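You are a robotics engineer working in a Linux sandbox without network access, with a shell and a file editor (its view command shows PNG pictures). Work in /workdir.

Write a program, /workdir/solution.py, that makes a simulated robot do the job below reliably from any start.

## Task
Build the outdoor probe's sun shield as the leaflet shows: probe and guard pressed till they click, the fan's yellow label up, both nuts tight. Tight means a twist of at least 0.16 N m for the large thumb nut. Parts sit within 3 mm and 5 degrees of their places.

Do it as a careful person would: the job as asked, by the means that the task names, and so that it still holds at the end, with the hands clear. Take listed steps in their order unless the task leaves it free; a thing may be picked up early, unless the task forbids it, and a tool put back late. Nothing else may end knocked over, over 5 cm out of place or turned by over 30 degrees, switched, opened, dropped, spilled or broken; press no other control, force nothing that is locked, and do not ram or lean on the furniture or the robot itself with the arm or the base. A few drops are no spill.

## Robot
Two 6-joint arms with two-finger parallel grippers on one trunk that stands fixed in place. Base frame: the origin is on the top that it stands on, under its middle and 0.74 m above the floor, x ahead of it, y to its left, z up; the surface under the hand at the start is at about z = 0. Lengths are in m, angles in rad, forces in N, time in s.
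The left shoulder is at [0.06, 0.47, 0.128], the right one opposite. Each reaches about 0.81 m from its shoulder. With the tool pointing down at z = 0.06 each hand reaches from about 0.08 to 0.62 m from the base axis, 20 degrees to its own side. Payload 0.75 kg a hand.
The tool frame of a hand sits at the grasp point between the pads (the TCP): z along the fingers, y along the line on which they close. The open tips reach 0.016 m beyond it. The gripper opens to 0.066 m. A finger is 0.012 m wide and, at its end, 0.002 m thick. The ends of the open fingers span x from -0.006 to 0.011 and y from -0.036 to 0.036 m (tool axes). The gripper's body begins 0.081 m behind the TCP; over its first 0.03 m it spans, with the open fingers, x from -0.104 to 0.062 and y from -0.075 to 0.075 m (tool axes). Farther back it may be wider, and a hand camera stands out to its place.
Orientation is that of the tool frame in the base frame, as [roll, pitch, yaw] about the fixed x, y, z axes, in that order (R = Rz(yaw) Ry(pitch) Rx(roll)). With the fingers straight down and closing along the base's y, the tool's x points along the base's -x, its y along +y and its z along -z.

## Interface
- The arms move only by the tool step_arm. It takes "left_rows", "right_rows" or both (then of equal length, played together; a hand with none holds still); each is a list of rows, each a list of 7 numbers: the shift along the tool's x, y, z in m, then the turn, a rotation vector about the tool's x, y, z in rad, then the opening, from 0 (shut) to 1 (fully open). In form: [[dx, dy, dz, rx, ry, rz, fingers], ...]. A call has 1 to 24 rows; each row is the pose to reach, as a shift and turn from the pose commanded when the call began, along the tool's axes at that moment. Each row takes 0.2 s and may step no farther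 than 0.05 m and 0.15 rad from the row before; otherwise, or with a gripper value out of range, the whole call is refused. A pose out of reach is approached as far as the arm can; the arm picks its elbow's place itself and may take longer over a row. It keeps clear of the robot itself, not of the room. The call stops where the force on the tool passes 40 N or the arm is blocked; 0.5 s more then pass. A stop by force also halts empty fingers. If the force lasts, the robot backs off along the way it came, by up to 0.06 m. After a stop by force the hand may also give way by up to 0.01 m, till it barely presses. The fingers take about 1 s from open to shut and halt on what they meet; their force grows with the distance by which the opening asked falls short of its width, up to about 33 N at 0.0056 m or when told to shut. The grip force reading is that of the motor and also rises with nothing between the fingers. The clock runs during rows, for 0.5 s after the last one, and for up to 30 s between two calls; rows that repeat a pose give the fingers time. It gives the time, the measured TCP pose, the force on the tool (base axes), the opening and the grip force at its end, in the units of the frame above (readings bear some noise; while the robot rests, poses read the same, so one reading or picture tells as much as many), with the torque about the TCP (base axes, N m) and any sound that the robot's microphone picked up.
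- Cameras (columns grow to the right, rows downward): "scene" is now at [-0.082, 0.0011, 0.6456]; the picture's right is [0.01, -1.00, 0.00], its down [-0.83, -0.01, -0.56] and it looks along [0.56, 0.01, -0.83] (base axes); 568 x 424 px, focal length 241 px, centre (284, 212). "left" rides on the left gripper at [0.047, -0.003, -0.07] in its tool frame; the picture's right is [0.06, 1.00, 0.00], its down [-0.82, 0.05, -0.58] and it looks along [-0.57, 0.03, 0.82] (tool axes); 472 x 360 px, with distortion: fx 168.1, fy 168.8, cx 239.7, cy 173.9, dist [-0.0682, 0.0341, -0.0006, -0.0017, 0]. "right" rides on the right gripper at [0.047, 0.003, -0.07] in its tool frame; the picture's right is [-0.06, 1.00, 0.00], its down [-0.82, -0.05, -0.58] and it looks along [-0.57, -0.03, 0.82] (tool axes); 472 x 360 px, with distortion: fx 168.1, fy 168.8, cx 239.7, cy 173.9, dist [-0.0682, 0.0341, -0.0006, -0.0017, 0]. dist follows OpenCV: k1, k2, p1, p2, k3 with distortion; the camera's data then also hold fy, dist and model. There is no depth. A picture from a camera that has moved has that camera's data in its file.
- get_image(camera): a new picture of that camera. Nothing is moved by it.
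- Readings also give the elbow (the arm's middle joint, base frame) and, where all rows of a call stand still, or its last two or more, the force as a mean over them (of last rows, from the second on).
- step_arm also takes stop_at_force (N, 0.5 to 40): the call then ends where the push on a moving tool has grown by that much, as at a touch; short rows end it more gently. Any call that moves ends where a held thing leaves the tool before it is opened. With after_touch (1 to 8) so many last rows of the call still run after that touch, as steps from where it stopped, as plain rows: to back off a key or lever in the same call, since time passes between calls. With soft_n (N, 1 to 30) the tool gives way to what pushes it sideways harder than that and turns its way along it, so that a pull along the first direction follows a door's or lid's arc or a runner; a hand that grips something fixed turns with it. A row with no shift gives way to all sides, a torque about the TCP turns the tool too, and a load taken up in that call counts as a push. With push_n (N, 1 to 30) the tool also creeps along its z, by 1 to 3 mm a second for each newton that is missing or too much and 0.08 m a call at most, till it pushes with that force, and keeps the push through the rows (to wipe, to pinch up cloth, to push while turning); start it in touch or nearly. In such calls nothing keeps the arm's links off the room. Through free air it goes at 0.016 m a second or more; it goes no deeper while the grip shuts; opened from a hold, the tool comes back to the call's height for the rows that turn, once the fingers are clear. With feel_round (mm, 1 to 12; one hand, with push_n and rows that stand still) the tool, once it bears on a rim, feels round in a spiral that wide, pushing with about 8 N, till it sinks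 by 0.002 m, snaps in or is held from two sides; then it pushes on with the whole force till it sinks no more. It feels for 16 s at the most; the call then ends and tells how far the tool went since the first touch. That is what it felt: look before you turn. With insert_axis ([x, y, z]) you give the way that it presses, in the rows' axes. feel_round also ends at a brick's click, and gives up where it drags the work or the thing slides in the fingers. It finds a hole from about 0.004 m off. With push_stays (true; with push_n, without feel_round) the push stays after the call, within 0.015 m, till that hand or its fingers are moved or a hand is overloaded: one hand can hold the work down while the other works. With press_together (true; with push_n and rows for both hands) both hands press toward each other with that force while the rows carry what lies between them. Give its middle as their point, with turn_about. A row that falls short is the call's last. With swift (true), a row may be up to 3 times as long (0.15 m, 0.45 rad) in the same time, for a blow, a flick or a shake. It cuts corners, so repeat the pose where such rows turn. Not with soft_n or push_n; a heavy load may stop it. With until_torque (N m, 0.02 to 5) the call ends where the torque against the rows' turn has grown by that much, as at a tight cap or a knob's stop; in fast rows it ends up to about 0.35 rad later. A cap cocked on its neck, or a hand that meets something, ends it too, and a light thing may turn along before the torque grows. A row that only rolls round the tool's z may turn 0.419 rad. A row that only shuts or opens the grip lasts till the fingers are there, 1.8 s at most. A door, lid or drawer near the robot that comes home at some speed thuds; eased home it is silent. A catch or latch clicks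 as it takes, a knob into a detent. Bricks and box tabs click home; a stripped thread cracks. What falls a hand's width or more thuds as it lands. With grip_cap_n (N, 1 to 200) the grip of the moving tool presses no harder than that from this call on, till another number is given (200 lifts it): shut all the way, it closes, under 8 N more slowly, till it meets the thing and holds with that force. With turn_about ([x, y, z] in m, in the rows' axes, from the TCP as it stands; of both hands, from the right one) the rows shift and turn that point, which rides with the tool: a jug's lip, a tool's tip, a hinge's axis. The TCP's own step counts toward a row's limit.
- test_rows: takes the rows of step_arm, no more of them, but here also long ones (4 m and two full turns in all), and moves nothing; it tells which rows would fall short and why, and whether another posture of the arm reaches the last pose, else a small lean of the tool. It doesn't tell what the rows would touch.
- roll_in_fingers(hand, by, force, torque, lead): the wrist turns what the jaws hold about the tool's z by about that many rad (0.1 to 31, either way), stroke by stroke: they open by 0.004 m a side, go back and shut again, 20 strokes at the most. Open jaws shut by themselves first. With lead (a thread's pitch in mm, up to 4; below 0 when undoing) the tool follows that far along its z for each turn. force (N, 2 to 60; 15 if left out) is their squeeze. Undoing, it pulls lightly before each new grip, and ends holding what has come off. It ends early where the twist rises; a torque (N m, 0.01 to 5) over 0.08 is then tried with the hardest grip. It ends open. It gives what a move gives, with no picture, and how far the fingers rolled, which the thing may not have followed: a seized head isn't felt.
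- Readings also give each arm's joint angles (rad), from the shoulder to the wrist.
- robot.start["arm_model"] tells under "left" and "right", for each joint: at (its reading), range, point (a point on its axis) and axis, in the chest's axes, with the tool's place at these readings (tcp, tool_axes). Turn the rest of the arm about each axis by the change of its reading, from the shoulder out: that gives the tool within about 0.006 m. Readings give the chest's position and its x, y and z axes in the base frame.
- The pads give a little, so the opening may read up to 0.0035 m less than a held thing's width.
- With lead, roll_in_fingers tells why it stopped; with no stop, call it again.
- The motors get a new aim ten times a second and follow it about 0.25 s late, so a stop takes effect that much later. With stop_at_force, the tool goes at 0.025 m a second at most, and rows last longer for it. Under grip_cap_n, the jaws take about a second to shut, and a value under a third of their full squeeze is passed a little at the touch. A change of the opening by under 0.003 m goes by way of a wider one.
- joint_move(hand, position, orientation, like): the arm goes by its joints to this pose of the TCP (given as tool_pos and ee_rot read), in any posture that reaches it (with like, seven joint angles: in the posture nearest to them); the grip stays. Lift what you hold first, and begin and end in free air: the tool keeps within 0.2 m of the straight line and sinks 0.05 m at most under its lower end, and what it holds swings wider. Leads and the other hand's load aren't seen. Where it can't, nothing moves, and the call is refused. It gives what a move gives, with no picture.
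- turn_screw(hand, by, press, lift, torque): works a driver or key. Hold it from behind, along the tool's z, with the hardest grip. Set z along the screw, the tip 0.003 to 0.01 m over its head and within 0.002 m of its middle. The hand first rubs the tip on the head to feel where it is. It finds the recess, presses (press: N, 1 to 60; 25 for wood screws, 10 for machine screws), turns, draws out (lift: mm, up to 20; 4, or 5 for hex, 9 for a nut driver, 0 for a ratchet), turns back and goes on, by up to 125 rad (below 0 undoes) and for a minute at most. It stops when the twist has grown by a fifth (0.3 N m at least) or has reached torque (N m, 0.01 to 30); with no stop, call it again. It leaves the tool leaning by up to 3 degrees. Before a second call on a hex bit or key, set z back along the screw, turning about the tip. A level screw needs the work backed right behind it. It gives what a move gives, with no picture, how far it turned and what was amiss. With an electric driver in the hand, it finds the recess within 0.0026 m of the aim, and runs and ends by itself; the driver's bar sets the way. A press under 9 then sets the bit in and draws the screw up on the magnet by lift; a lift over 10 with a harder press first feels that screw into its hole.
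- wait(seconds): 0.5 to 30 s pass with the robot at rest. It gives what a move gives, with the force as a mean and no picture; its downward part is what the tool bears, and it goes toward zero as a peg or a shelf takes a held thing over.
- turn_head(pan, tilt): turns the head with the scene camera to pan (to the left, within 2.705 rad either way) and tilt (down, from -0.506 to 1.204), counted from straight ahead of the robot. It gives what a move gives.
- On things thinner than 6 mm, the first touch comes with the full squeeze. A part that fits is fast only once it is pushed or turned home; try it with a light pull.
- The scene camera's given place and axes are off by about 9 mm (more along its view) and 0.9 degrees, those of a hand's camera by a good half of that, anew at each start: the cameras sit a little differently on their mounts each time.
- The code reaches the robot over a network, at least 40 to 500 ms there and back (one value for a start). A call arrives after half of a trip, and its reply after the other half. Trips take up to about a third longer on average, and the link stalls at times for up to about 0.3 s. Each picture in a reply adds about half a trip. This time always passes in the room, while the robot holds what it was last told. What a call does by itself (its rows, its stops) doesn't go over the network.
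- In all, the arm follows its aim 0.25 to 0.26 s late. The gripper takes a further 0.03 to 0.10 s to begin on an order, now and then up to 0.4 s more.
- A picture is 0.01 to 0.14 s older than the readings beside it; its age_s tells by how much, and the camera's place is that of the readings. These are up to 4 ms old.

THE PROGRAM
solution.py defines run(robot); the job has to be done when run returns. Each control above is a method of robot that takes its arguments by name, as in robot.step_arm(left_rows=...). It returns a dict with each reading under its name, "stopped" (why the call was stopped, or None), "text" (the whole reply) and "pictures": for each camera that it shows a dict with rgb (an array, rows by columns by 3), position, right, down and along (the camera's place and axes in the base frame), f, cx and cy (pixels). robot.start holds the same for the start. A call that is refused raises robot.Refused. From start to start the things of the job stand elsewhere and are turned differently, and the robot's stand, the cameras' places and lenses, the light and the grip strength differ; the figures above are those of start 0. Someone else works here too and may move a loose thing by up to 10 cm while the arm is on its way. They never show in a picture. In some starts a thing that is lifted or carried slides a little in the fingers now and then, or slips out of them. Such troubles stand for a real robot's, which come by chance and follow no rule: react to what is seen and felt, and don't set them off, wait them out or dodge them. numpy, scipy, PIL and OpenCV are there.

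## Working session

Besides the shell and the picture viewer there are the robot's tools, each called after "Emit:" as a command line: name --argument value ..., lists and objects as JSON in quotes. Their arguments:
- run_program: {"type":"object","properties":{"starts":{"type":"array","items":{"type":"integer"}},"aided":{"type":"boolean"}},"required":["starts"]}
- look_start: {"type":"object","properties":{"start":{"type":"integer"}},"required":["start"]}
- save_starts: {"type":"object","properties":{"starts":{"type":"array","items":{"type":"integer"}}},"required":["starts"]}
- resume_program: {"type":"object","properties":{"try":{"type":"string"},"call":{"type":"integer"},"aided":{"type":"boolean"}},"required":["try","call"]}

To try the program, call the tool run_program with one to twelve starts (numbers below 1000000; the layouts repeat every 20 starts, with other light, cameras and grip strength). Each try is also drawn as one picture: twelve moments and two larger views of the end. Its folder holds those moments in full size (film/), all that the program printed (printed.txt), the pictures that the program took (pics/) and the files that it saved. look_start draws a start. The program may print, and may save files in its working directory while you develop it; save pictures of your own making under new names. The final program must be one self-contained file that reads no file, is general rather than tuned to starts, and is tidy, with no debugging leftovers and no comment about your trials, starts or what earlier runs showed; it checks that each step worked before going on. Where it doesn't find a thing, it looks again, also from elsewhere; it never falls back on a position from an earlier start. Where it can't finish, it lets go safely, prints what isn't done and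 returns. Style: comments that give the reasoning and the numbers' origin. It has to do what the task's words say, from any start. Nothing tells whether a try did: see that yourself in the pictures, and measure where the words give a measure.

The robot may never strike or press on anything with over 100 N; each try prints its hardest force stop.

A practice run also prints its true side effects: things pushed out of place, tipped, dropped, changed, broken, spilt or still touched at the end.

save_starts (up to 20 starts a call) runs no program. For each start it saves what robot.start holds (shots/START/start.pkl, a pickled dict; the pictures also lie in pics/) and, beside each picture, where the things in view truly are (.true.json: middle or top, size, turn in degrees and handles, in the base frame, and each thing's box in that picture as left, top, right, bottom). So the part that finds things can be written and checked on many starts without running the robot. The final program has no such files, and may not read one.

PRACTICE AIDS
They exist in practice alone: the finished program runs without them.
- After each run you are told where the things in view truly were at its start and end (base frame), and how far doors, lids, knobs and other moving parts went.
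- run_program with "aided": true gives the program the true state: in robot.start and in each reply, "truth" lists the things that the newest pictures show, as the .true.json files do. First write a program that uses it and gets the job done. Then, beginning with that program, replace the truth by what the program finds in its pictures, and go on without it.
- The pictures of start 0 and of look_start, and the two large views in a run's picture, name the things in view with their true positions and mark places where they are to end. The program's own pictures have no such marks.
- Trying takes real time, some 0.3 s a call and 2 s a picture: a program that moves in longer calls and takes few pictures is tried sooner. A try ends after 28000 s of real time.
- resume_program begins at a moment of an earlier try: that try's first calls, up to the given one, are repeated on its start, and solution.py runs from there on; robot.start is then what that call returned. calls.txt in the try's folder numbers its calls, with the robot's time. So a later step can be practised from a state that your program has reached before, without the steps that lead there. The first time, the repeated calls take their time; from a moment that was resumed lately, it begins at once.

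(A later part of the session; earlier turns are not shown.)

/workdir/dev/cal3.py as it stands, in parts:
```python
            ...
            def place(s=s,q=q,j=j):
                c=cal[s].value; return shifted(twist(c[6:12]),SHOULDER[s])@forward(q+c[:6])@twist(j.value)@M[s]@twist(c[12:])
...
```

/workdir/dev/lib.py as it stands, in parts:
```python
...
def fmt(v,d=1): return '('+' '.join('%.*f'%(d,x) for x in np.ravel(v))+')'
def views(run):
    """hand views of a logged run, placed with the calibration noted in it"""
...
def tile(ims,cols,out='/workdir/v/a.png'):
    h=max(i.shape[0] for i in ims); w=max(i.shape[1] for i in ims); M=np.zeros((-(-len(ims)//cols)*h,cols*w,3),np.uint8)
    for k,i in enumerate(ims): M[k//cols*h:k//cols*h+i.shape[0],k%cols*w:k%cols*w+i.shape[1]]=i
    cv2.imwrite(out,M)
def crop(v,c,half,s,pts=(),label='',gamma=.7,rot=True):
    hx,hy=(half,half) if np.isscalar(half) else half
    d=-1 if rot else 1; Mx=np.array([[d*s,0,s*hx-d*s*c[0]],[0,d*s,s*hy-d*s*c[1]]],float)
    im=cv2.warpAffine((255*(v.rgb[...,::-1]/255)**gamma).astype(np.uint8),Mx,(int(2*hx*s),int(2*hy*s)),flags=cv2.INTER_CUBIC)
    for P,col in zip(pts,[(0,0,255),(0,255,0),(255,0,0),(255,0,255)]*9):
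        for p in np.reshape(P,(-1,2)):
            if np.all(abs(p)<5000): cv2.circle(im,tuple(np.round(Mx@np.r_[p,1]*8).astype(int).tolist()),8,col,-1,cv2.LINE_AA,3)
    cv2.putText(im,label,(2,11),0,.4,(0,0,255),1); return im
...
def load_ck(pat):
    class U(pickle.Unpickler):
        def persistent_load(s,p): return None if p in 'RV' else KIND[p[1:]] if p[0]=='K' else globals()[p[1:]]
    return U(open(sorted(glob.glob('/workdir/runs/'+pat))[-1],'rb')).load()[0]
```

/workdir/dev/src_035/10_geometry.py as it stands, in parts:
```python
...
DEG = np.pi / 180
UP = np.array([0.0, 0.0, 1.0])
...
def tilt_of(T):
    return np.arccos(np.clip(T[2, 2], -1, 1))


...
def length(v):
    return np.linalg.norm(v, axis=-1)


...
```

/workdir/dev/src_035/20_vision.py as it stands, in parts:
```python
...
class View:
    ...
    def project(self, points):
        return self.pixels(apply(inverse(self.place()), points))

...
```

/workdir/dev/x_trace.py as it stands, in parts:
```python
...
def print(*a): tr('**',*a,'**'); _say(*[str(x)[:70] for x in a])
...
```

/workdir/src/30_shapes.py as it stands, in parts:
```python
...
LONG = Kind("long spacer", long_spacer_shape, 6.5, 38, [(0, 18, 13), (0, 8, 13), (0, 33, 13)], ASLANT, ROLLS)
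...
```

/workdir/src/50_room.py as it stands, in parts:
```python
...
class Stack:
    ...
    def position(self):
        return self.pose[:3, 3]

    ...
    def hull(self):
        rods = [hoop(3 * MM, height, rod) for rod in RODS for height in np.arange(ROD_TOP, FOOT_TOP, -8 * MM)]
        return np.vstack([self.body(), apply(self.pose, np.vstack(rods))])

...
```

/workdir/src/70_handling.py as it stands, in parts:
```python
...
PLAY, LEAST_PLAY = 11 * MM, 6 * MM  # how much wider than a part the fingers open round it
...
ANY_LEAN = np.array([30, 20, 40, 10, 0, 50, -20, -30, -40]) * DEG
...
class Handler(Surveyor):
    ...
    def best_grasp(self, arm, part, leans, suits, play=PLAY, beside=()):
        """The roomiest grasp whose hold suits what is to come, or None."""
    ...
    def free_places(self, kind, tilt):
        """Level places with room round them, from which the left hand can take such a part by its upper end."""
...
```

```bash
cd /workdir && cat src/40_arm.py
```

```text
# ----------------------------------------------------------------------------
# An arm: its errors, its moves and its camera
# ----------------------------------------------------------------------------

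MOUNT = {"left": twist((0.0473, -0.0028, -0.0700, -0.4898, -0.4617, 1.4594)),
         "right": twist((0.0472, 0.0028, -0.0699, -0.4691, -0.4980, 1.5745))}
WIDEST = 66 * MM
STIFFNESS = np.array([150, 265, 200, 80, 90, 10])  # N m per rad, from the joints' lag under load
# Stepping single joints to and fro shows where they rest: so far past their aim by the arm's
# weight, and so far short of it by friction (rad).
SAG, SLACK = np.array([0, 0.016, 0.008, 0, 0, 0]), np.array([0.0015, 0.0095, 0.0035, 0, 0, 0])
ROW_SHIFT, ROW_TURN, CALL_ROWS = 0.04, 0.14, 24  # just inside what step_arm accepts
PINCH = np.array([3.8, 0.0, 14.0]) * MM  # in the tool's axes, between the very tips: they touch first


def between(a, b, share):
    """The pose that lies this share of the way from a to b."""
    turn = rot_exp(share * rot_log(b[:3, :3] @ a[:3, :3].T))
    return pose(a[:3, 3] + share * (b[:3, 3] - a[:3, 3]), turn @ a[:3, :3])


def apart(a, b):
    """The distance and the angle between two poses."""
    return length(a[:3, 3] - b[:3, 3]), length(rot_log(a[:3, :3].T @ b[:3, :3]))


def pinching(point, heading, lean, pinch=PINCH):
    """The tool's pose that has the fingertips round this point."""
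    turn = hand_rotation(heading, lean)
    return pose(point - turn @ pinch, turn)


def finger_boxes(opening):
    """The fingers as boxes (low and high corner, tool axes); they thicken from the tips up."""
    boxes, half, levels = [], opening / 2 / MM, (16, 12, 8, 2, -5, -13, -22, -34, -81)
    for high, low in zip(levels, levels[1:]):
        back, front, thick = (np.interp(low, (-50, -18, 16), size)
                              for size in ((-27, -13.5, -1.3), (27, 15.5, 8.7), (25, 16.7, 2)))
        inner = half + 0.1 * (16 - high)
        boxes += [((back, inner, low), (front, half + thick, high)),
                  ((back, -half - thick, low), (front, -inner, high))]
    return np.array(boxes) * MM


# The rest of the hand: wrist, rail, camera, and the bracket opposite the camera.
BODY_BOXES = np.array([((-31, -40, -200), (31, 40, -81)), ((-18, -75, -108), (18, 75, -81)),
                       ((25, -10, -97), (62, 10, -76)), ((-60, -13, -140), (-30, 13, -90)),
                       ((-108, -22, -145), (-60, 22, -100))]) * MM


class Arm:
    """Takes and gives true poses of the tool; what the motors read and are told stays inside."""

    def __init__(self, robot, side):
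        self.robot, self.side = robot, side
        # The joints' zeros (the wrist's by some degrees) and the shoulder's pose are not known.
        self.errors = Unknown([0.015, 0.01, 0.012, 0.05, 0.035, 0.06] + [6 * MM] * 3 + [0.006] * 3)
        self.mount = Body(MOUNT[side], [6 * MM] * 3 + [0.01] * 3)
        self.of_fingers = []  # the sightings that the mount is measured by
        self.fingers = WIDEST
        self.load = None  # the part in the hand
        self.width = self.hold = None  # its width there, and its pose in the tool's axes
        self.clicks = 0  # how many catches it has heard take ("snap") and not let go again ("pop")
        self.note(robot.start)
        self.aim_at_reading()

    def note(self, reply):
        self.reply = reply
        turn = Rotation.from_euler("xyz", reply[self.side + "_ee_rot"]).as_matrix()
        self.joints = backward(pose(reply[self.side + "_tool_pos"] - SHOULDER[self.side], turn))
        self.opening = reply[self.side + "_opening"]
        self.force = np.array(reply.get(self.side + "_mean force", reply[self.side + "_ft_force"]))
        heard = reply.get("heard") or ""
        self.clicks += heard.count("snap") - heard.count("pop")

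    def aim_at_reading(self):
        """At the start and after a stop the robot aims at about where it is."""
        self.told, self.wanted, self.drive = self.joints, self.joints, np.zeros(6)
        self.goal, self.trim = self.pose, np.zeros(3)
        self.adrift = True

    def anchor(self):
        """Rows count from the robot's last aim; where that is not known, give it one outright."""
        self.aim_at_reading()
        aim = forward(self.told - SAG)
        try:
            self.note(self.robot.joint_move(hand=self.side, position=(aim[:3, 3] + SHOULDER[self.side]).tolist(),
                                            orientation=Rotation.from_matrix(aim[:3, :3]).as_euler("xyz").tolist(),
                                            like=list(self.reply[self.side + "_joint angles"])))
        except self.robot.Refused:
            return
        self.told, self.adrift = self.told - SAG, False

    @property
    def base(self):
        return shifted(twist(self.errors.value[6:]), SHOULDER[self.side])

    def pose_at(self, joints):
        return self.base @ forward(joints + self.errors.value[:6])

    @property
    def pose(self):
        return self.pose_at(self.joints)

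    def joints_for(self, T):
        return backward(inverse(self.base) @ T) - self.errors.value[:6]

    def bearing(self, point):
        """The direction in which a point lies from the shoulder."""
        return np.arctan2(*(point[:2] - SHOULDER[self.side][:2])[::-1])

    def spare_reach(self, T):
        return FULL_STRETCH - length(wrist_of(inverse(self.base) @ T))

    def forearm(self, T):
        """Points along the forearm's middle when the tool has this pose."""
        waist, shoulder = self.joints_for(T)[:2]
        return np.linspace(wrist_of(T), apply(self.base, rot_z(waist) @ rot_y(shoulder) @ UPPER_ARM), 12)

    def reaches(self, T, spare):
        joints = self.joints_for(T)
        return self.spare_reach(T) > spare and np.all((joints > JOINT_MIN) & (joints < JOINT_MAX))

    def raised(self, T, height=0.0):
        """This pose with the fingertips at least so high, drawn in, out or round as far as the arm needs."""
        outward = rot_z(self.bearing(wrist_of(T))) @ (3 * MM, 0, 0)
        for _ in range(150):
            joints, missing = self.joints_for(T), height - apply(T, PINCH)[2]
            if self.spare_reach(T) <= 6 * MM or joints[1] <= JOINT_MIN[1]:
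                T = shifted(T, outward if joints[1] <= JOINT_MIN[1] else -outward)
            elif not self.reaches(T, 6 * MM):
                T = self.pose_at(np.clip(joints, JOINT_MIN + 0.01, JOINT_MAX - 0.01))
            elif missing > 0.1 * MM:
                T = shifted(T, UP * min(missing, 0.03))
            else:
                break
        return T

    def line(self, start, goal, step):
        """Poses along a straight line, at most `step` apart."""
        far, turn = apart(start, goal)
        count = int(np.ceil(max(far / step, turn / ROW_TURN) - 1e-3))
        return [between(start, goal, (k + 1) / count) for k in range(count)]

    def sweep(self, start, goal):
        """Poses that take each joint evenly to the goal, so that none meets its limit."""
        start, end = self.joints_for(start), self.joints_for(goal)
        poses = [forward(q) for q in np.linspace(start, end, 9)]
        rows = 8 * max(np.max(np.divide(apart(a, b), (ROW_SHIFT, ROW_TURN))) for a, b in zip(poses, poses[1:]))
        shares = np.cumsum([0.3, 0.7] + [1.0] * int(rows - 0.6) + [0.6, 0.25])  # eased at both ends
        return [self.pose_at(start + (end - start) * share) for share in shares / shares[-1]]

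    def send(self, aims, rest=1, **options):
        """Give the motors these aims, then rest for some rows. Gives whether nothing stopped the arm."""
        aims = [forward(q) for q in [self.told] + aims]
        aims = [T for a, b in zip(aims, aims[1:]) for T in self.line(a, b, 1.2 * ROW_SHIFT) or [b]] + aims[-1:] * rest
        for first in range(0, len(aims), CALL_ROWS):
            steps = [inverse(forward(self.told)) @ T for T in aims[first:first + CALL_ROWS]]
            rows = [np.r_[T[:3, 3], rot_log(T[:3, :3]), self.fingers / WIDEST].tolist() for T in steps]
            self.note(self.robot.step_arm(**{self.side + "_rows": rows}, **options))
            if self.reply["stopped"] or "out of reach" in self.reply["text"]:
                self.aim_at_reading()
                return False
            self.told = backward(aims[first + len(steps) - 1])
        return True

    def play(self, poses, **options):
        """Go through these poses; each joint's aim leads by its slack, the way that it is going."""
        aims = []
        for self.goal in poses:
            wanted = self.joints_for(shifted(self.goal, self.trim))
            self.drive = np.clip(self.drive + (wanted - self.wanted) / 0.001, -1, 1)
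            self.wanted = wanted
            aims.append(wanted - SAG + SLACK * self.drive)
        return self.send(aims, **options)

    def slide(self, goal, step=0.02, **options):
        return self.play(self.line(self.goal, goal, step) or [goal], **options)

    def rise(self, by, step=0.01):
        return self.slide(shifted(self.goal, UP * by), step)

    def grip(self, opening, **options):
        self.fingers = min(opening, WIDEST)
        self.send([], **options)

    def shut(self):
        """Grip as hard as can be; the second call allows for fingers that are late to start."""
        self.grip(0)
        self.grip(0, rest=2)

    def roll(self, angle, step=0.4, **options):
        """Roll the wrist alone to this reading; such rows may be three times as long as others."""
        turns = np.linspace(0, angle - self.told[5], 1 + int(np.ceil(abs(angle - self.told[5]) / step)))[1:]
        rows = [[0, 0, 0, 0, 0, float(turn), self.fingers / WIDEST] for turn in turns]
        self.note(self.robot.step_arm(**{self.side + "_rows": rows}, **options))
        if self.reply["stopped"]:
            self.aim_at_reading()
            return False
        self.told, self.wanted = np.r_[self.told[:5], angle], np.r_[self.wanted[:5], angle]
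        self.goal = self.goal @ upright(0, 0, 0, turns[-1])
        return True

    def miss(self, goal, point=PINCH):
        """By how much a point that rides with the tool is off from where `goal` would have it."""
        return apply(self.pose, point) - apply(goal, point)

    def sink_to(self, goal, point=PINCH, within=0.8 * MM, steer=0.7):
        """Come straight down on the goal. Gives whether the hand got there.

        Friction leaves the tool off its aim by an amount that stays much the same while it sinks,
        so ever shorter steps, each making up for the last one's error, end within half a millimetre.
        """
        stalled = 0.0
        for _ in range(9):
            height = self.miss(goal, point)[2]
            if height < within:
                return True
            # Sinking freely the force reads 1 to 4 N, and friction alone may stall the arm for some millimetres.
            if self.force[2] > 7 or stalled > (4 if self.force[2] > 4.5 else 8) * MM:
                break
            short = 0.35 * height if height > 5 * MM else 0.0
            if not self.slide(shifted(goal, UP * short), max(height / 4, 1.5 * MM)):
                break
            gained = height - self.miss(goal, point)[2]
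            stalled = stalled + height - short if gained < 0.25 * (height - short) else 0.0
            self.trim -= self.miss(self.goal, point) * ((0, 0, 1) if stalled else (steer, steer, 1))
        return False

    def press(self, newtons, point=PINCH):
        """Bear straight down from where the hand is; with 0 newtons, just let the joints go slack.

        An aim straight below would push as hard outward as down, so each joint is wound up by
        its own share of the force.
        """
        levers = np.array([-self.miss(self.pose_at(self.joints + 1e-5 * axis), point)[2] / 1e-5 for axis in np.eye(6)])
        self.send(list(np.linspace(self.told, self.joints - SAG - newtons * levers / STIFFNESS
                                   - SLACK * np.sign(newtons * levers.round(2)), 4)[1:]))
        self.wanted, self.goal, self.trim = self.joints, self.pose, np.zeros(3)

    def wiggle(self, point, relief=0):
        """Bear down lightly and stir, so that a caught part finds its way.

        Waist and wrist have the least friction. They draw a star 2 mm round the point, whose strokes
        all pass near its middle, while the hand rolls by 2 degrees either way. Friction in the
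        joints keeps some of an earlier push; pulling up first by `relief` newtons undoes that.
        """
        if relief:
            self.press(-relief, point)
        self.press(3, point)
        self.send([self.told + (0.0055 * np.sin(angle), 0, 0, 0, -0.01 * np.cos(angle), 0.045 * np.sin(angle / 2))
                   for angle in np.repeat(np.arange(11) * 150 * DEG, 2)] + [self.told])
        self.wanted, self.goal = self.joints, self.pose

    def look(self):
        """A picture from the hand's camera, placed by the present reading."""
        return self.view_of(self.robot.get_image(camera=self.side)["pictures"][self.side])

    def view_of(self, picture):
        joints, rounding = self.joints, Unknown([0.15 * MM] * 3 + [0.001] * 3)
        view = View(picture, lambda: self.pose_at(joints) @ twist(rounding.value) @ self.mount.pose,
                    [self.errors, self.mount.change, rounding])
        view.opening = self.opening
        self.hide_fingers(view)
        return view

    def hide_fingers(self, view):
        view.hidden[:] = False
        for box in finger_boxes(view.opening):
            view.hide(apply(inverse(self.mount.pose), grid(*np.linspace(*box, 4).T)))

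    def measure_mount(self, views):
        """The fingers, seen at two openings, show how the camera sits on the hand."""
        self.of_fingers = [Sighting(view, lambda eye, view=view: fingers_shape(view.opening),
                                    lambda: inverse(self.mount.pose), [self.mount.change], masked=False)
                           for view in views]
        fit(self.of_fingers, [self.mount.change], (16, 12, 8, 5, 3, 2, 1.5))
```

```bash
cd /workdir && cat src/80_building.py
```

```text
# ----------------------------------------------------------------------------
# Putting the parts on
# ----------------------------------------------------------------------------

# Where a part does not go on at once, these offsets (mm, away from the shoulder and across) are tried.
NUDGES = ((-0.4, 0, 0), (-1.4, 0, 0), (0.6, 0, 0), (-0.4, 1.2, 0), (-0.4, -1.2, 0))
CLICKING = (PROBE, GUARD)


class Builder(Handler):
    def latched(self, kind):
        """Whether such a part has clicked home, and no catch has been heard to let go since."""
        return kind in CLICKING and self.left.clicks + self.right.clicks > CLICKING.index(kind)

    def best_way_on(self, kind, rod, hold):
        """The seat, turned as suits the left hand best, and how far above it that has to let go."""
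        stack, points, options = self.room.stack, self.room.obstacles(), []
        seat, entry = stack.seat_of(kind, rod)
        for short in np.arange(0, 21, 5) * MM if kind in (RING, SHORT, LONG) else [0]:
            for goal in ways_to_hold(hold, stack.pose @ seat, kind.period):
                way = column(goal, short, entry + 15 * MM)  # the rods guide the hand here, so it needs no margin
                ease = self.room.ease(self.left, points, way, kind.width + LEAST_PLAY, 0.0)
                if ease is not None:
                    options.append((ease - short / 3, inverse(stack.pose) @ goal @ hold, short))
        return max(options, key=lambda option: option[0])[1:] if options else None

    def fetch(self, kind, rod):
        """End with such a part in the left hand; one that it cannot take well is first moved."""
        stack = self.room.stack
        parts = sorted((part for part in self.room.loose if part.kind is kind),
                       key=lambda part: length(part.position - SHOULDER["left"]) + len(part.failed))
        if not parts:
            raise Setback(f"no {kind.name} is found")
        in_the_way = [part for part in parts if part.gap_to(stack.position) < FOOT_RADIUS]
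        parts = in_the_way or parts
        for _ in range(4):
            for part in parts:
                if not part.tipped:
                    grasp = self.best_grasp(self.left, part, kind.leans, lambda hold: self.best_way_on(kind, rod, hold))
                    if grasp:
                        return self.take(self.left, grasp)
            parts = [self.move_nearer(parts)]
            if not stack.measured:
                self.look_at_stack()
        raise Setback(f"the left hand cannot take the {kind.name}")

    def make_way_for_roof(self):
        """The roof comes as high as the hand's body, so a nut that could not be taken beside it is moved first."""
        stack = self.room.stack
        roof = Part(ROOF, stack.pose @ stack.seat_of(ROOF, 0)[0])
        for nut in [part for part in self.room.loose if part.kind is NUT and roof.gap_to(part.middle) < 0.1]:
            if not self.best_grasp(self.left, nut, NUT.leans, lambda hold: True, PLAY + 4 * MM, [roof]):
                self.move_nearer([nut])

    def guide_offset(self, view, kind, rod):
        """How far the tip that a part has to go over shows from where the stack as a whole puts it."""
        stack = self.room.stack
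        if kind is GUARD:  # the probe's plug has some play in its socket
            plug = pose(-5.5 * MM * UP)
            _, socket = settle([view], lambda eye: moved(seated_probe_shape(eye - plug[:3, 3]), plug),
                               [shifted(stack.pose, UP * SOCKET_TOP)],
                               [0.4 * MM, 0.4 * MM, 0.3 * MM, 0.05, 0.05, FIXED], (5, 3, 2, 1.5))
            return (apply(socket @ plug, UP * PROBE.height) - stack.position) * (1, 1, 0)
        if kind in ON_RODS:
            bottom = max(stack.levels[rod] + 2 * MM, ROD_TOP - 0.021)
            share, place = settle([view], lambda eye: rod_shape(eye, RODS[rod], bottom), [stack.pose],
                                  [MM, MM, 0.3 * MM, FIXED, FIXED, FIXED], (2.5, 2, 1.5))
            return (place[:3, 3] - stack.position) * (1, 1, 0) * (share > 0.65)
        return np.zeros(3)

    def start_on(self, kind, rod):
        """Bring the held part a few millimetres onto its guide. Gives its seat and where to let go."""
        arm, stack = self.left, self.room.stack
        entry = stack.seat_of(kind, rod)[1]
        hover = entry + HOVER + (kind is NUT) * 0.018  # from lower down a nut would hide the rod's top
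        for nudge in NUDGES:
            way = self.best_way_on(kind, rod, arm.hold)
            if way is None:
                break
            seat, short = way
            self.carry(arm, arm.raised(shifted(stack.pose @ seat @ inverse(arm.hold), UP * hover)))
            view = arm.look()
            if not self.measure_hold(arm, view):
                break
            if kind not in PLATES:  # a plate hides the stack
                self.measure_stack(view)
            offset = self.guide_offset(view, kind, rod) + rot_z(arm.bearing(stack.position)) @ nudge * MM
            goal, point = shifted(stack.pose @ seat @ inverse(arm.hold), offset + UP * entry), arm.hold[:3, 3]
            arm.sink_to(shifted(goal, 2 * MM * UP), point)
            arm.sink_to(shifted(goal, -5 * MM * UP), point, 2 * MM, steer=0)
            self.check_load(arm)
            miss = arm.miss(goal, point)  # the probe meets its catch early
            if self.latched(kind) or miss[2] < (-0.8 if kind is PROBE else -2.5) * MM and length(miss[:2]) < 3 * MM:
                return seat, short
            arm.trim[2] = 0
            arm.rise(0.02)
        raise Setback(f"the {kind.name} does not go on")

    def press_till_click(self, kind, point):
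        for newtons in (6, 9, 12, 16, 20, 25):
            if not self.latched(kind):
                self.left.press(newtons, point)
        clicked = self.latched(kind)
        self.left.press(0)
        return clicked

    def click_home(self, goal, point):
        arm = self.left
        if not self.latched(arm.load.kind):
            arm.sink_to(shifted(goal, 3 * MM * UP), point, 1.5 * MM, steer=0)
        return self.press_till_click(arm.load.kind, point)

    def press_guard_again(self):
        """A pull of 2 N undoes the guard's catch, as the opening fingers may; shut fingertips cannot pull."""
        arm, room, points = self.left, self.room, self.room.obstacles()
        top, tips = apply(room.stack.pose @ room.stack.seat_of(GUARD, 0)[0], UP * GUARD.height), PINCH + UP * 2 * MM
        goals = [pinching(top, heading, lean, tips) for heading, lean in grid(np.arange(0, 360, 15), (0, 10)) * DEG]
        eases = [room.ease(arm, points, column(goal, 6 * MM, HOVER), 0.0) or 0 for goal in goals]
        if max(eases) <= 0:
            return
        goal, arm.fingers = goals[np.argmax(eases)], 0.0
        self.go(arm, arm.raised(shifted(goal, UP * HOVER)))
        arm.sink_to(goal, tips)
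        self.press_till_click(GUARD, tips)
        arm.rise(HOVER, 4 * MM)
        self.look_at_stack()

    def lower_home(self, goal, point):
        """A hole may catch where a rod's thread ends, 13 mm down; past that the way is smooth."""
        arm = self.left
        past_thread = arm.miss(goal, point)[2] - 14 * MM
        for height, within in [(past_thread, 2.5 * MM)] * int(past_thread > 0.01) + [(0, MM)]:
            if arm.miss(goal, point)[2] > height + 0.02:
                arm.slide(shifted(goal, UP * (height + 8 * MM)), 6 * MM)
            for wiggles in range(5):
                if wiggles:
                    arm.wiggle(point, 2 * (wiggles - 1))
                arm.sink_to(shifted(goal, UP * height), point, within, steer=0)
                self.check_load(arm)
                if arm.miss(goal, point)[2] < height + (6 if arm.load.kind is FAN else 2.5) * MM:
                    break
            else:
                return False
        return True

    def put_on(self, kind, rod):
        arm, stack = self.left, self.room.stack
        stack.measured = False
        seat, short = self.start_on(kind, rod)
        goal, point = shifted(stack.pose @ seat @ inverse(arm.hold), UP * short), arm.hold[:3, 3]
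        if not (self.click_home if kind in CLICKING else self.lower_home)(goal, point):
            arm.rise(stack.seat_of(kind, rod)[1] - short - arm.miss(goal, point)[2] + 0.02, 4 * MM)
            raise Setback(f"the {kind.name} does not go home")
        if kind is ROOF:  # it comes to rest just where the threads end
            arm.wiggle(point)
        self.let_go(arm, kind.width + LEAST_PLAY, max(ROD_TOP + 0.02 - apply(arm.pose, PINCH)[2], 0.02))
        stack.fitted.append(Part(kind, seat))

    def sits_well(self, view, part):
        stack = self.room.stack

        def shape(eye):
            edges = part.kind.shape(eye)
            for rod in apply(inverse(part.pose), np.c_[RODS, (ROD_TOP, ROD_TOP)]):
                edges = clear_of(edges, eye, 4 * MM, -1, rod[2], rod[:2])
            return edges

        tilt = 0.05 if part.kind.period else 0.01
        share, place = settle([view], shape, [stack.pose @ part.pose], [0.5 * MM, 0.5 * MM, 2 * MM, tilt, tilt, 0.02],
                              (5, 3, 2, 1.5))
        return (share > 0.45 and abs(place[2, 3] - part.position[2]) < 3 * MM and tilt_of(place) < 5 * DEG
                and not label_missing(view, part.kind, place))

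    def check_seat(self):
        """A click has told that a part is home; any other must show in its place, from one side or another."""
        stack, part = self.room.stack, self.room.stack.fitted[-1]
        for aside in (0.0, 0.5, -0.5):
            view = self.look_at_stack(aside)
            if part.kind in CLICKING or self.sits_well(view, part):
                self.stack_view = self.look_at_stack() if aside else view
                return
        stack.fitted.remove(part)
        self.room.lose(Part(part.kind, stack.pose @ part.pose))
        raise Setback(f"the {part.kind.name} does not sit in its place")

    def fallen_home(self, kind, rod):
        """A part that slipped out over the rods may have run down into its place by itself."""
        room, seat = self.room, self.room.stack.seat_of(kind, rod)[0]
        for part in room.loose:
            off = inverse(room.stack.pose @ seat) @ part.pose
            home = (length(off[:3, 3]) < 3 * MM and not part.tipped
                    and (not kind.period or abs(wrap(yaw_of(off), kind.period)) < 5 * DEG))
            if part.kind is kind and (self.latched(kind) if kind in CLICKING else home):
                room.loose.remove(part)
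                room.stack.fitted.append(Part(kind, seat))
                return True
        return False

    def fit_part(self, kind, rod):
        room = self.room
        if not (room.stack.measured or room.disturbed):
            self.stack_view = self.look_at_stack()
        if room.disturbed or not room.stack.measured or all(part.kind is not kind for part in room.loose):
            self.look_again()
        fitted = [part.kind for part in room.stack.fitted]
        if GUARD in fitted and DECK not in fitted and not self.latched(GUARD):
            self.press_guard_again()
        if not self.fallen_home(kind, rod):
            if kind is ROOF:
                self.make_way_for_roof()
            self.fetch(kind, rod)
            self.put_on(kind, rod)
        self.check_seat()
        self.rounds = 0
```

```bash
cd /workdir && cat dev/lib.py dev/plan.py; ls runs/035_start196 | head -40
```

```text
import sys,pickle,glob,os,time; sys.path.insert(0,'/workdir/dev'); import lg
for f in sorted(glob.glob('/workdir/src/*.py')): exec(compile(open(f).read(),f,'exec'))
np.set_printoptions(precision=1,suppress=True,linewidth=220,formatter={'float':lambda x:'%5.1f'%x})
def fmt(v,d=1): return '('+' '.join('%.*f'%(d,x) for x in np.ravel(v))+')'
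def views(run):
    """hand views of a logged run, placed with the calibration noted in it"""
    L=lg.load(run)
    class R: start=L[0][2]
    A={s:Arm(R,s) for s in MOUNT}; V=[]; note={}; n=0
    for name,kw,o in L[1:]:
        if name=='note':
            if kw['tag']=='cal': A[kw['side']].errors.value=kw['errors'].copy(); A[kw['side']].mount.change.value=kw['mount'].copy()
            else: note=kw
            continue
        n+=1
        if 'left_tool_pos' in o:
            for a in A.values(): a.note(o)
        if name=='get_image' and kw['camera'] in A:
            a=A[kw['camera']]; v=a.view_of(o['pictures'][a.side]); v.arm=a; v.note=note; v.tag=note.get('tag'); v.truth=o.get('truth'); v.n=n; v.run=run; v.tool=a.pose; V.append(v); note={}
    return V
def tile(ims,cols,out='/workdir/v/a.png'):
    h=max(i.shape[0] for i in ims); w=max(i.shape[1] for i in ims); M=np.zeros((-(-len(ims)//cols)*h,cols*w,3),np.uint8)
    for k,i in enumerate(ims): M[k//cols*h:k//cols*h+i.shape[0],k%cols*w:k%cols*w+i.shape[1]]=i
    cv2.imwrite(out,M)
def crop(v,c,half,s,pts=(),label='',gamma=.7,rot=True):
    hx,hy=(half,half) if np.isscalar(half) else half
    d=-1 if rot else 1; Mx=np.array([[d*s,0,s*hx-d*s*c[0]],[0,d*s,s*hy-d*s*c[1]]],float)
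    im=cv2.warpAffine((255*(v.rgb[...,::-1]/255)**gamma).astype(np.uint8),Mx,(int(2*hx*s),int(2*hy*s)),flags=cv2.INTER_CUBIC)
    for P,col in zip(pts,[(0,0,255),(0,255,0),(255,0,0),(255,0,255)]*9):
        for p in np.reshape(P,(-1,2)):
            if np.all(abs(p)<5000): cv2.circle(im,tuple(np.round(Mx@np.r_[p,1]*8).astype(int).tolist()),8,col,-1,cv2.LINE_AA,3)
    cv2.putText(im,label,(2,11),0,.4,(0,0,255),1); return im
exec(open('/workdir/dev/x_util.py').read())
def load_ck(pat):
    class U(pickle.Unpickler):
        def persistent_load(s,p): return None if p in 'RV' else KIND[p[1:]] if p[0]=='K' else globals()[p[1:]]
    return U(open(sorted(glob.glob('/workdir/runs/'+pat))[-1],'rb')).load()[0]
# offline feasibility: plays the whole job on a surveyed room without a robot
exec(open('/workdir/dev/lib.py').read())
def fake(b,out):
    room=b.room; room.stack.measured=True; room.ruled_out=[]
    def take(arm,g):
        k=g.part.kind; gp=room.gaps(room.obstacles(but=g.part),column(g.pose,0,.03),g.opening)[0]; sp=arm.spare_reach(g.pose)
        out.append(('' if arm is b.left else 'R')+('/%.0f'%(g.lean/DEG) if g.lean!=k.leans[0] and arm is b.left or g.lean>.6 else '')+'e'*int(g.endwise)+('^' if g.doubt()>1e-4 else '')+('g%.1f'%(gp*1e3) if gp<.002 else '')+('s%.0f'%(sp*1e3) if sp<.025 else ''))
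        arm.load,arm.width,arm.hold=g.part,g.width,g.hold_from(g.pose); room.loose.remove(g.part)
    def set_down(arm,places):
        kind=arm.load.kind; place=b.best_way_down(arm,kind,arm.hold,places)@arm.hold; out.append('>'+'t%.0f'%(tilt_of(place)/DEG)*int(tilt_of(place)>.1))
        if kind in PLATES and tilt_of(place)>45*DEG: place=room.on_ground(place[:3,3]-.035*unit(place[:3,2]*(1,1,0)))
        room.loose.append(Part(kind,place)); arm.load=None; return room.loose[-1]
    b.take,b.set_down=take,set_down
def step(b,out,kind,rod):
    room=b.room; out.append(' '+NAME[kind].split()[-1][:2] if kind not in (SHORT,LONG) else ' '+kind.name[0].upper())
    try: kind is ROOF and b.make_way_for_roof(); b.fetch(kind,rod); seat,short=b.best_way_on(kind,rod,b.left.hold); sp=b.left.spare_reach(shifted(room.stack.pose@seat@inverse(b.left.hold),UP*room.stack.seat_of(kind,rod)[1])); out.append(('+%.0f'%(short*1e3) if short else '')+('e%.0f'%(sp*1e3) if sp<.03 else ''))
    except Setback as e: out.append('FAIL:'+str(e)[:22]+''.join(fmt(p.position*1e3,0) for p in room.loose+room.lost if p.kind is kind)); seat=room.stack.seat_of(kind,rod)[0]
    return Part(kind,seat)
if sys.argv[0].endswith('plan.py'):
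  for r in sys.argv[1:]:
    b=load_ck(os.path.basename(r)+'/ck_*_0.pkl'); out=[]; t=time.process_time(); fake(b,out)
    for kind,rod in STEPS: b.room.stack.fitted.append(step(b,out,kind,rod))
    print(r[14:],'%.0fs'%(time.process_time()-t),''.join(out),flush=True)
calls.txt
ck_1045.5_0.3399_526_11.pkl
ck_1086.8_0.3391_551_12.pkl
ck_1122.4_0.3399_572_13.pkl
ck_1170.3_0.3392_599_14.pkl
ck_1194.8_0.3390_600_14.pkl
ck_124.8_0.2198_53_0.pkl
ck_1329.4_0.3396_652_14.pkl
ck_1461.2_0.3401_705_14.pkl
ck_1466.9_0.3408_707_14.pkl
ck_1472.8_0.3407_709_14.pkl
ck_1478.5_0.3408_711_14.pkl
ck_1484.3_0.3408_713_14.pkl
ck_1490.3_0.3409_715_14.pkl
ck_1496.0_0.3409_717_14.pkl
ck_1502.2_0.3410_719_14.pkl
ck_1509.1_0.3410_721_14.pkl
ck_1515.4_0.3412_723_14.pkl
ck_1521.4_0.3413_725_14.pkl
ck_168.0_0.3402_78_1.pkl
ck_264.1_0.3402_132_2.pkl
ck_283.5_0.3355_144_2.pkl
ck_463.3_0.3394_221_3.pkl
ck_504.6_0.3398_245_4.pkl
ck_548.7_0.3406_270_5.pkl
ck_597.0_0.3399_298_6.pkl
ck_638.6_0.3392_322_7.pkl
ck_661.2_0.3366_335_7.pkl
ck_820.7_0.3393_412_8.pkl
ck_868.5_0.3393_438_9.pkl
ck_957.6_0.3409_481_10.pkl
film
film.png
log.pkl
pics
printed.txt
solution.py
trace.txt
```

```bash
cd /workdir && cat > /tmp/a.py <<'E'
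exec(open('/workdir/dev/lib.py').read())
b=load_ck('035_start196/ck_*_599_14.pkl')
for p in b.room.loose: print(p.kind.name, fmt(p.position*1e3), p.failed, tilt_of(p.pose)/DEG)
print([fmt(c*1e3) for c in b.room.clutter])
part=[p for p in b.room.loose if p.kind is LONG][0]
print(LONG.grips, LONG.leans)
for arm in b.arms:
  for play in (PLAY,LEAST_PLAY):
    g=b.best_grasp(arm,part,ANY_LEAN,lambda h:True,play); print(arm.side,play,g and (g.lean/DEG,g.heading/DEG,g.height))
pl=b.free_places(LONG,0); print(len(pl))
F=b.room.furniture; n=F[length((F-part.position)[:,:2])<0.12]; print(len(n)); print(n[np.argsort(length((n-part.position)[:,:2]))[:10]]*1e3)
b0=load_ck('035_start196/ck_*_53_0.pkl')
for p in b0.room.loose: print(p.kind.name, fmt(p.position*1e3))
E
OMP_NUM_THREADS=1 python /tmp/a.py
```

```text
roof (432.3 -88.2 5.0) [] 0.0
thumb nut (585.5 -255.2 0.0) [] 0.0
thumb nut (210.0 -167.8 0.0) [] 0.0
long spacer (343.2 -313.2 0.0) [] 0.0
['(502.0 -92.0 0.0)', '(464.0 484.0 0.0)', '(274.0 502.0 0.0)', '(420.0 488.0 0.0)', '(306.0 502.0 0.0)', '(484.0 274.0 0.0)', '(502.0 480.0 0.0)', '(214.0 304.0 0.0)', '(216.0 316.0 0.0)', '(496.0 398.0 0.0)', '(500.0 438.0 0.0)', '(236.0 506.0 0.0)', '(414.0 218.0 0.0)', '(-20.0 270.0 0.0)', '(356.0 166.0 0.0)', '(324.0 36.0 0.0)', '(292.0 370.0 0.0)', '(478.0 210.0 0.0)', '(426.0 358.0 0.0)', '(430.0 -20.0 0.0)', '(388.0 38.0 0.0)', '(726.0 -346.0 0.0)', '(526.0 152.0 0.0)', '(722.0 380.0 0.0)', '(580.0 -328.0 0.0)', '(722.0 410.0 0.0)', '(322.0 -114.0 0.0)']
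[[  0.0   0.0   0.0]
 [  0.0   0.0   0.0]
 [  0.0   0.0   0.0]] [  0.5   0.6   0.7]
left 0.011 None
left 0.006 None
right 0.011 None
right 0.006 None
12
317
[[344.0 -318.0  86.0]
 [350.0 -314.0  86.0]
 [338.0 -318.0  86.0]
 [348.0 -320.0  71.0]
 [342.0 -322.0  71.0]
 [352.0 -318.0  71.0]
 [344.0 -324.0  56.0]
 [336.0 -322.0  71.0]
 [338.0 -324.0  56.0]
 [332.0 -318.0  86.0]]
louvre ring (280.2 298.5 5.0)
louvre ring (294.4 437.3 5.0)
louvre ring (433.2 423.0 5.0)
fan deck (419.0 284.3 5.0)
roof (432.3 -88.2 5.0)
short spacer (106.0 -18.0 0.0)
short spacer (240.0 166.0 0.0)
short spacer (500.0 71.2 0.0)
probe (184.8 0.0 0.0)
probe guard (471.2 -178.8 5.0)
short spacer (346.0 -248.8 5.0)
fan (290.0 -48.0 5.0)
thumb nut (585.5 -255.2 0.0)
thumb nut (210.0 -167.8 0.0)
short spacer (282.0 -279.6 5.0)
short spacer (284.0 -155.2 5.0)
long spacer (343.2 -313.2 0.0)
long spacer (505.2 0.0 0.0)
```

View /workdir/runs/035_start196/film.png

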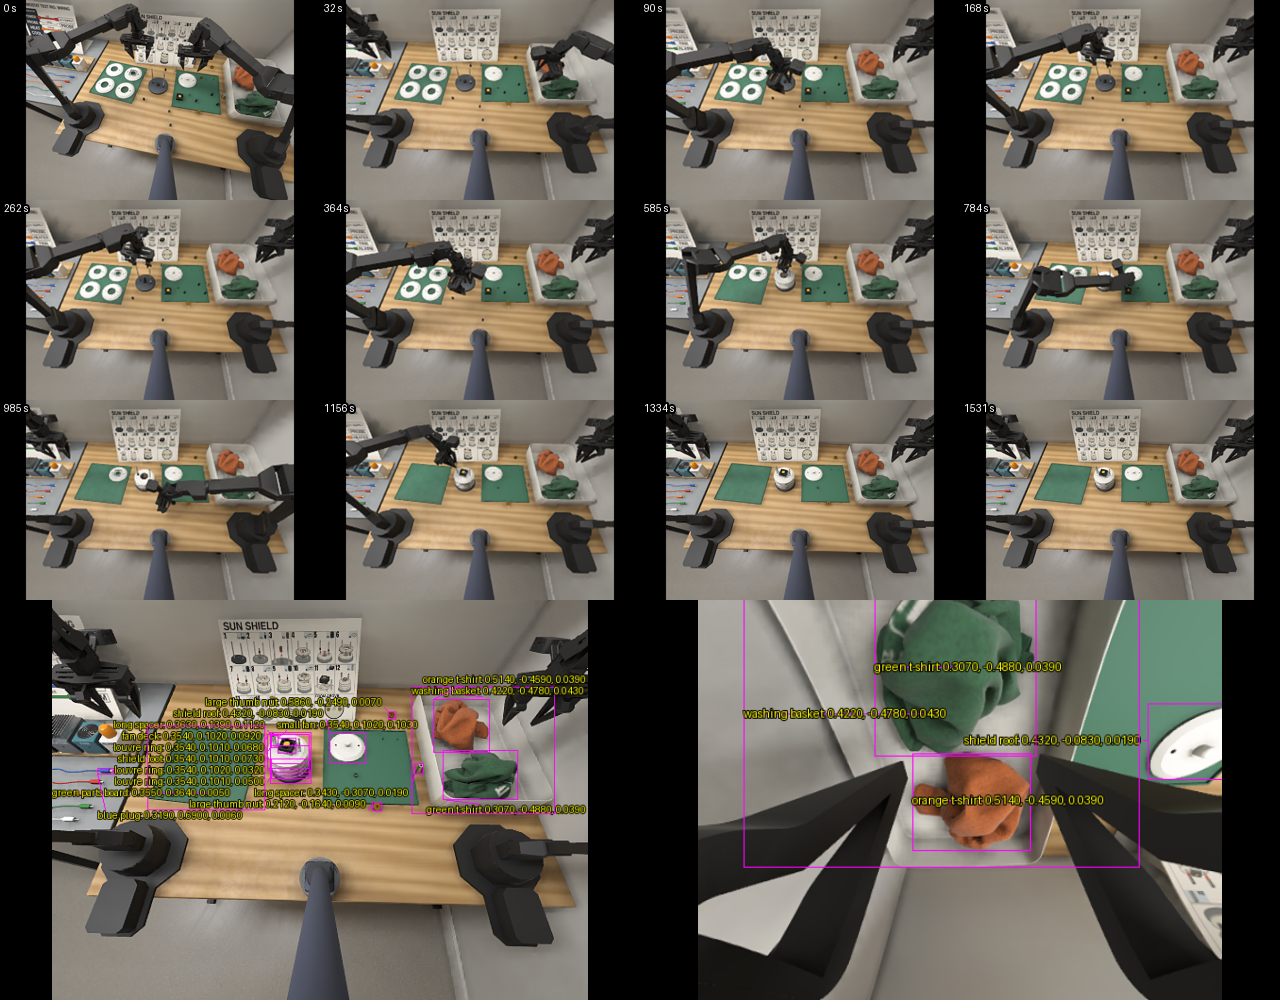

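```bash
cd /workdir && ls -d runs/*start{16,116,136,156,176,196} 2>/dev/null; for r in runs/*start{116,136,156,176}; do echo $r; grep -E "^1[34] " $r/trace.txt | cut -c1-330; tail -1 $r/printed.txt | cut -c1-200; done; grep -n "def furniture_round" -B22 -A22 src/60_finding.py; grep -n "^LONG\|^SHORT\|^NUT\|^PROBE\|^GUARD\|^FAN\|^RING\|^DECK\|^ROOF" -A1 src/30_shapes.py
```

```text
runs/030_start156
runs/035_start196
runs/*start116
runs/*start136
runs/030_start156
13 long spac #417 [L30#417 loc82 v o11.1] hold66(2 0 -1) stk90 tip68 v v(-0.7 1.0 1.1) BLOCK F11(0.1 0.7 5.3) p3 wig-3.6 v(-1.3 0.9 1.7) v |#440 stk86 sit81 ok TRUE(-1.0 -0.7 -0.6)T0
14 long spac #443 [R40#443 loc84 v o11.5] down hold86 v @(181 21 19) [L30#459 loc77 v o11.2] hold88 stk88 tip68 v v BLOCK F10(1.0 -0.3 6.5) p3 wig-5.2 v v |#484 stk88 sit62 ok TRUE(0.6 -0.2 -0.6)T0
real 3516 s cpu 523 s
runs/*start176
90-
91-
92-def find_boards(scene):
93-    green = tints(sample(scene.rgb, scene.project(TABLE + UP * BOARD_FLOOR)))[0] > 0.15
94-    boards = []
95-    for contour in cv2.findContours(green.astype(np.uint8), cv2.RETR_EXTERNAL, cv2.CHAIN_APPROX_SIMPLE)[0]:
96-        middle, sides, angle = cv2.minAreaRect(TABLE[contour[:, 0, 1], contour[:, 0, 0], :2].astype(np.float32))
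97-        if np.allclose(sides, 2 * BOARD_HALF, rtol=0.12):
98-            boards.append(upright(*middle, 0, angle * DEG))
99-    return boards
100-
101-
102-def find_open_table(scene):
103-    """The cells of the wood and the boards, with all that they enclose; the rest is furniture."""
104-    plan = sample(scene.rgb, scene.project(TABLE))
105-    green, yellow = tints(plan)
106-    plain = ((green > 0.15) | (yellow - green > 0.3)) & ~is_black(plan) | (length(TABLE) < 0.085)  # the trunk is known
107-    plain = cv2.medianBlur(plain.astype(np.uint8), 7)
108-    labels, _ = ndimage.label(cv2.morphologyEx(plain, cv2.MORPH_OPEN, np.ones((5, 5))))
109-    return ndimage.binary_fill_holes(labels == np.argmax(np.bincount(labels[labels > 0])))
110-
111-
112:def furniture_round(open_table):
113-    """Points on the furniture that borders the open table.
114-
115-    Straight ahead stands the leaflet, 0.27 m high and leaning back by 1 in 4. Nothing else is
116-    higher than the basket, whose wall flares by 2 cm up to its rim at 0.086 m.
117-    """
118-    outside = cv2.morphologyEx((~open_table).astype(np.uint8), cv2.MORPH_OPEN, np.ones((9, 9))) > 0
119-    ahead = outside & (TABLE[..., 0] > 0.4) & (TABLE[..., 0] < 0.66) & (abs(TABLE[..., 1] - 0.1) < 0.35)
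120-    away = ndimage.distance_transform_edt(~(outside & ~ahead)) * CELL
121-    edge = TABLE[ahead & ~ndimage.binary_erosion(ahead)][::4]
122-    return np.vstack([edge + (height / 4, 0, height) for height in np.arange(0, 0.28, 0.015)]
123-                     + [TABLE[abs(away - height / 4.3) < CELL / 2][::3] + UP * height
124-                        for height in np.linspace(0.011, 0.086, 6)]
125-                     + [TABLE[::8, ::8][away[::8, ::8] < 0.015] + UP * 0.086])
126-
127-
128-def oddness(view, points):
129-    """How much the picture differs there from what surrounds it."""
130-    plain = cv2.medianBlur(view.rgb.astype(np.uint8), 31).astype(np.float32)
131-    odd = np.tanh(length(np.log((view.rgb + 10) / (plain + 10))))
132-    return cv2.GaussianBlur(np.sqrt(sample(odd, view.project(points))), (0, 0), 2)
133-
134-
176:SHORT = Kind("short spacer", short_spacer_shape, 6.5, 16, [(0, 9.5, 13), (0, 13.5, 13)], ASLANT, ROLLS)
177:LONG = Kind("long spacer", long_spacer_shape, 6.5, 38, [(0, 18, 13), (0, 8, 13), (0, 33, 13)], ASLANT, ROLLS)
178:PROBE = Kind("probe", probe_shape, 6, 43, [(0, 16, 12), (0, 9, 12), (0, 22, 12), (0, 37, 5.5)], ASLANT, ROLLS)
179:GUARD = Kind("probe guard", guard_shape, 6.5, 25, [(0, 13, 13), (0, 7, 13), (0, 19, 13)], ASLANT, ROLLS)
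180:NUT = Kind("thumb nut", nut_shape, 12.5, 14, [(0, 8, 25), (0, 11.5, 25)], STEEP, TUMBLES)
181:FAN = Kind("fan", fan_shape, 28, 20, [(0, 14.5, 40)], STEEP, TUMBLES, 90, 90)
182:RING = Kind("louvre ring", ring_shape, 60, 14, [(42.5, 4, 35), (-42.5, 4, 35)], (0,), LEANS, 180, 180)
183:DECK = Kind("fan deck", deck_shape, 60, 24, [(0, 18.5, 47)], (0, 10), LEANS, 180, 180)
184:ROOF = Kind("roof", roof_shape, 60, 28, [(0, 20.5, 18)], (20, 10, 30, 40), LEANS, 0, 180)
185-PLATES, ON_RODS = (RING, DECK, ROOF), (SHORT, LONG, NUT)grep: runs/*start116/trace.txt: No such file or directory
tail: cannot open 'runs/*start116/printed.txt' for reading: No such file or directory
grep: runs/*start136/trace.txt: No such file or directory
tail: cannot open 'runs/*start136/printed.txt' for reading: No such file or directory
grep: runs/*start176/trace.txt: No such file or directory
tail: cannot open 'runs/*start176/printed.txt' for reading: No such file or directory
```

```bash
cd /workdir && cat > /tmp/a.py <<'E'
exec(open('/workdir/dev/lib.py').read())
for run in ['030_start156','035_start196']:
    try: b=load_ck(run+'/ck_*_0.pkl')
    except Exception as e: print(run,e); continue
    V=views('/workdir/runs/'+run)
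    part=min([p for p in b.room.loose if p.kind is LONG],key=lambda p:p.position[1]); print(fmt(part.position*1e3))
    F=b.room.furniture; n=F[(abs(F[:,0]-part.position[0])<.08)&(F[:,2]>.08)&(F[:,1]>-.34)&(F[:,1]<0)]; n=n[np.argsort(n[:,0])]; print(' '.join(fmt(p[:2]*1e3,0) for p in n))
    for v in V[:20]:
        for t in v.truth or []:
            if 'basket' in str(t.get('name')): T=t
    print(T)
vs=sorted(V[:21],key=lambda v:length(v.place()[:3,3]-part.position))[:6]
tile([crop(v,v.project(part.position[None]+UP*.03)[0],60,3,[v.project(n),v.project(part.hull())],str(v.n)) for v in vs],3)
E
OMP_NUM_THREADS=1 python /tmp/a.py
```

```text
(344.0 -309.2 0.0)
(268 -318) (274 -318) (274 -336) (280 -318) (286 -318) (290 -336) (292 -318) (298 -318) (304 -318) (306 -336) (310 -318) (316 -318) (322 -336) (322 -318) (328 -318) (334 -318) (338 -336) (340 -318) (346 -318) (352 -316) (354 -336) (358 -314) (364 -314) (370 -314) (370 -336) (370 -320) (376 -314) (382 -314) (386 -336) (388 -316) (394 -318) (400 -318) (402 -336) (406 -318) (412 -318) (418 -320) (418 -336) (424 -320)Traceback (most recent call last):
  File "/tmp/a.py", line 11, in <module>
    print(T)
          ^
NameError: name 'T' is not defined. Did you mean: 't'?
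```

View /workdir/v/a.png

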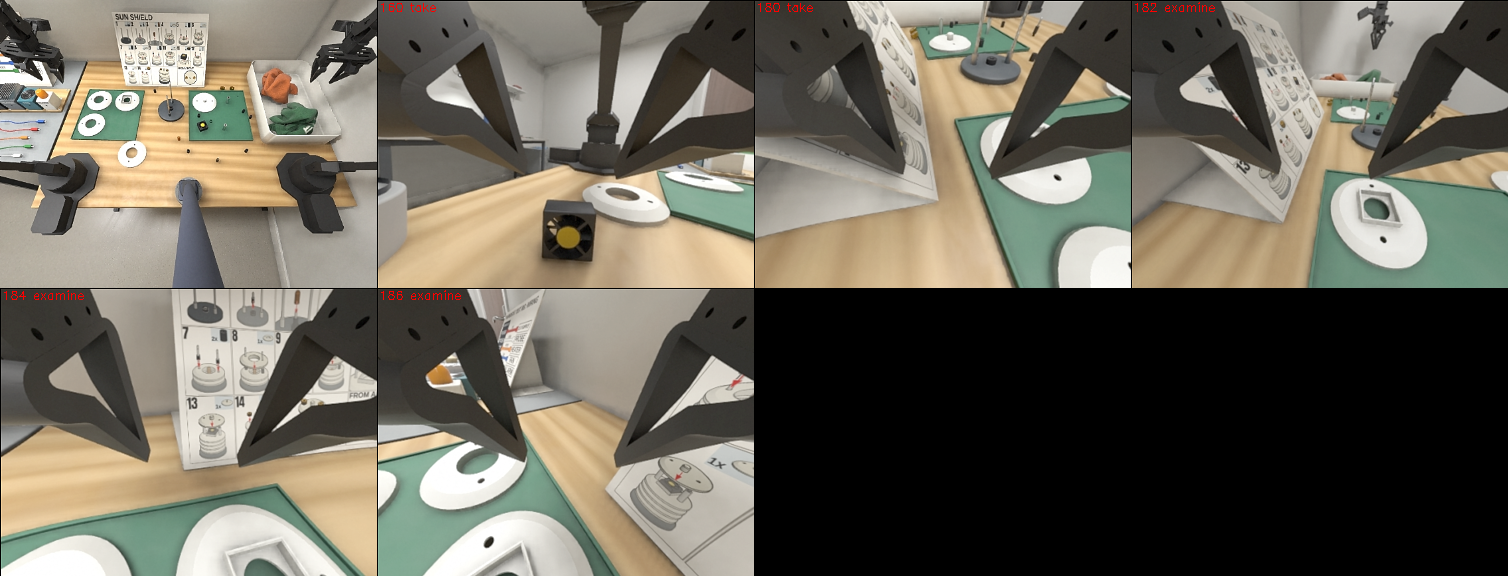

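```bash
cd /workdir && cat > /tmp/a.py <<'E'
exec(open('/workdir/dev/lib.py').read())
run='035_start196'
b=load_ck(run+'/ck_*_0.pkl')
V=views('/workdir/runs/'+run)
part=min([p for p in b.room.loose if p.kind is LONG],key=lambda p:p.position[1]); print(fmt(part.position*1e3))
F=b.room.furniture; n=F[(abs(F[:,0]-part.position[0])<.08)&(F[:,2]>.08)&(F[:,1]>-.33)&(F[:,1]<0)]; n=n[np.argsort(n[:,0])]; print(' '.join(fmt(p[:2]*1e3,0) for p in n))
vs=sorted([v for v in V if v.n>599],key=lambda v:length(v.place()[:3,3]-part.position))[:6]
tile([crop(v,v.project(part.position[None]+UP*.03)[0],70,3,[v.project(n),v.project(part.hull())],str(v.n)) for v in vs],3)
E
OMP_NUM_THREADS=1 python /tmp/a.py
```

```text
(343.2 -313.2 0.0)
(266 -318) (272 -318) (278 -318) (284 -318) (290 -318) (296 -318) (302 -318) (308 -318) (314 -318) (320 -318) (326 -318) (332 -318) (338 -318) (344 -318) (350 -314) (354 -320) (356 -312) (362 -312) (368 -312) (370 -320) (374 -312) (380 -312) (386 -314) (392 -320) (398 -320) (404 -320) (410 -320) (416 -320) (422 -320)
```

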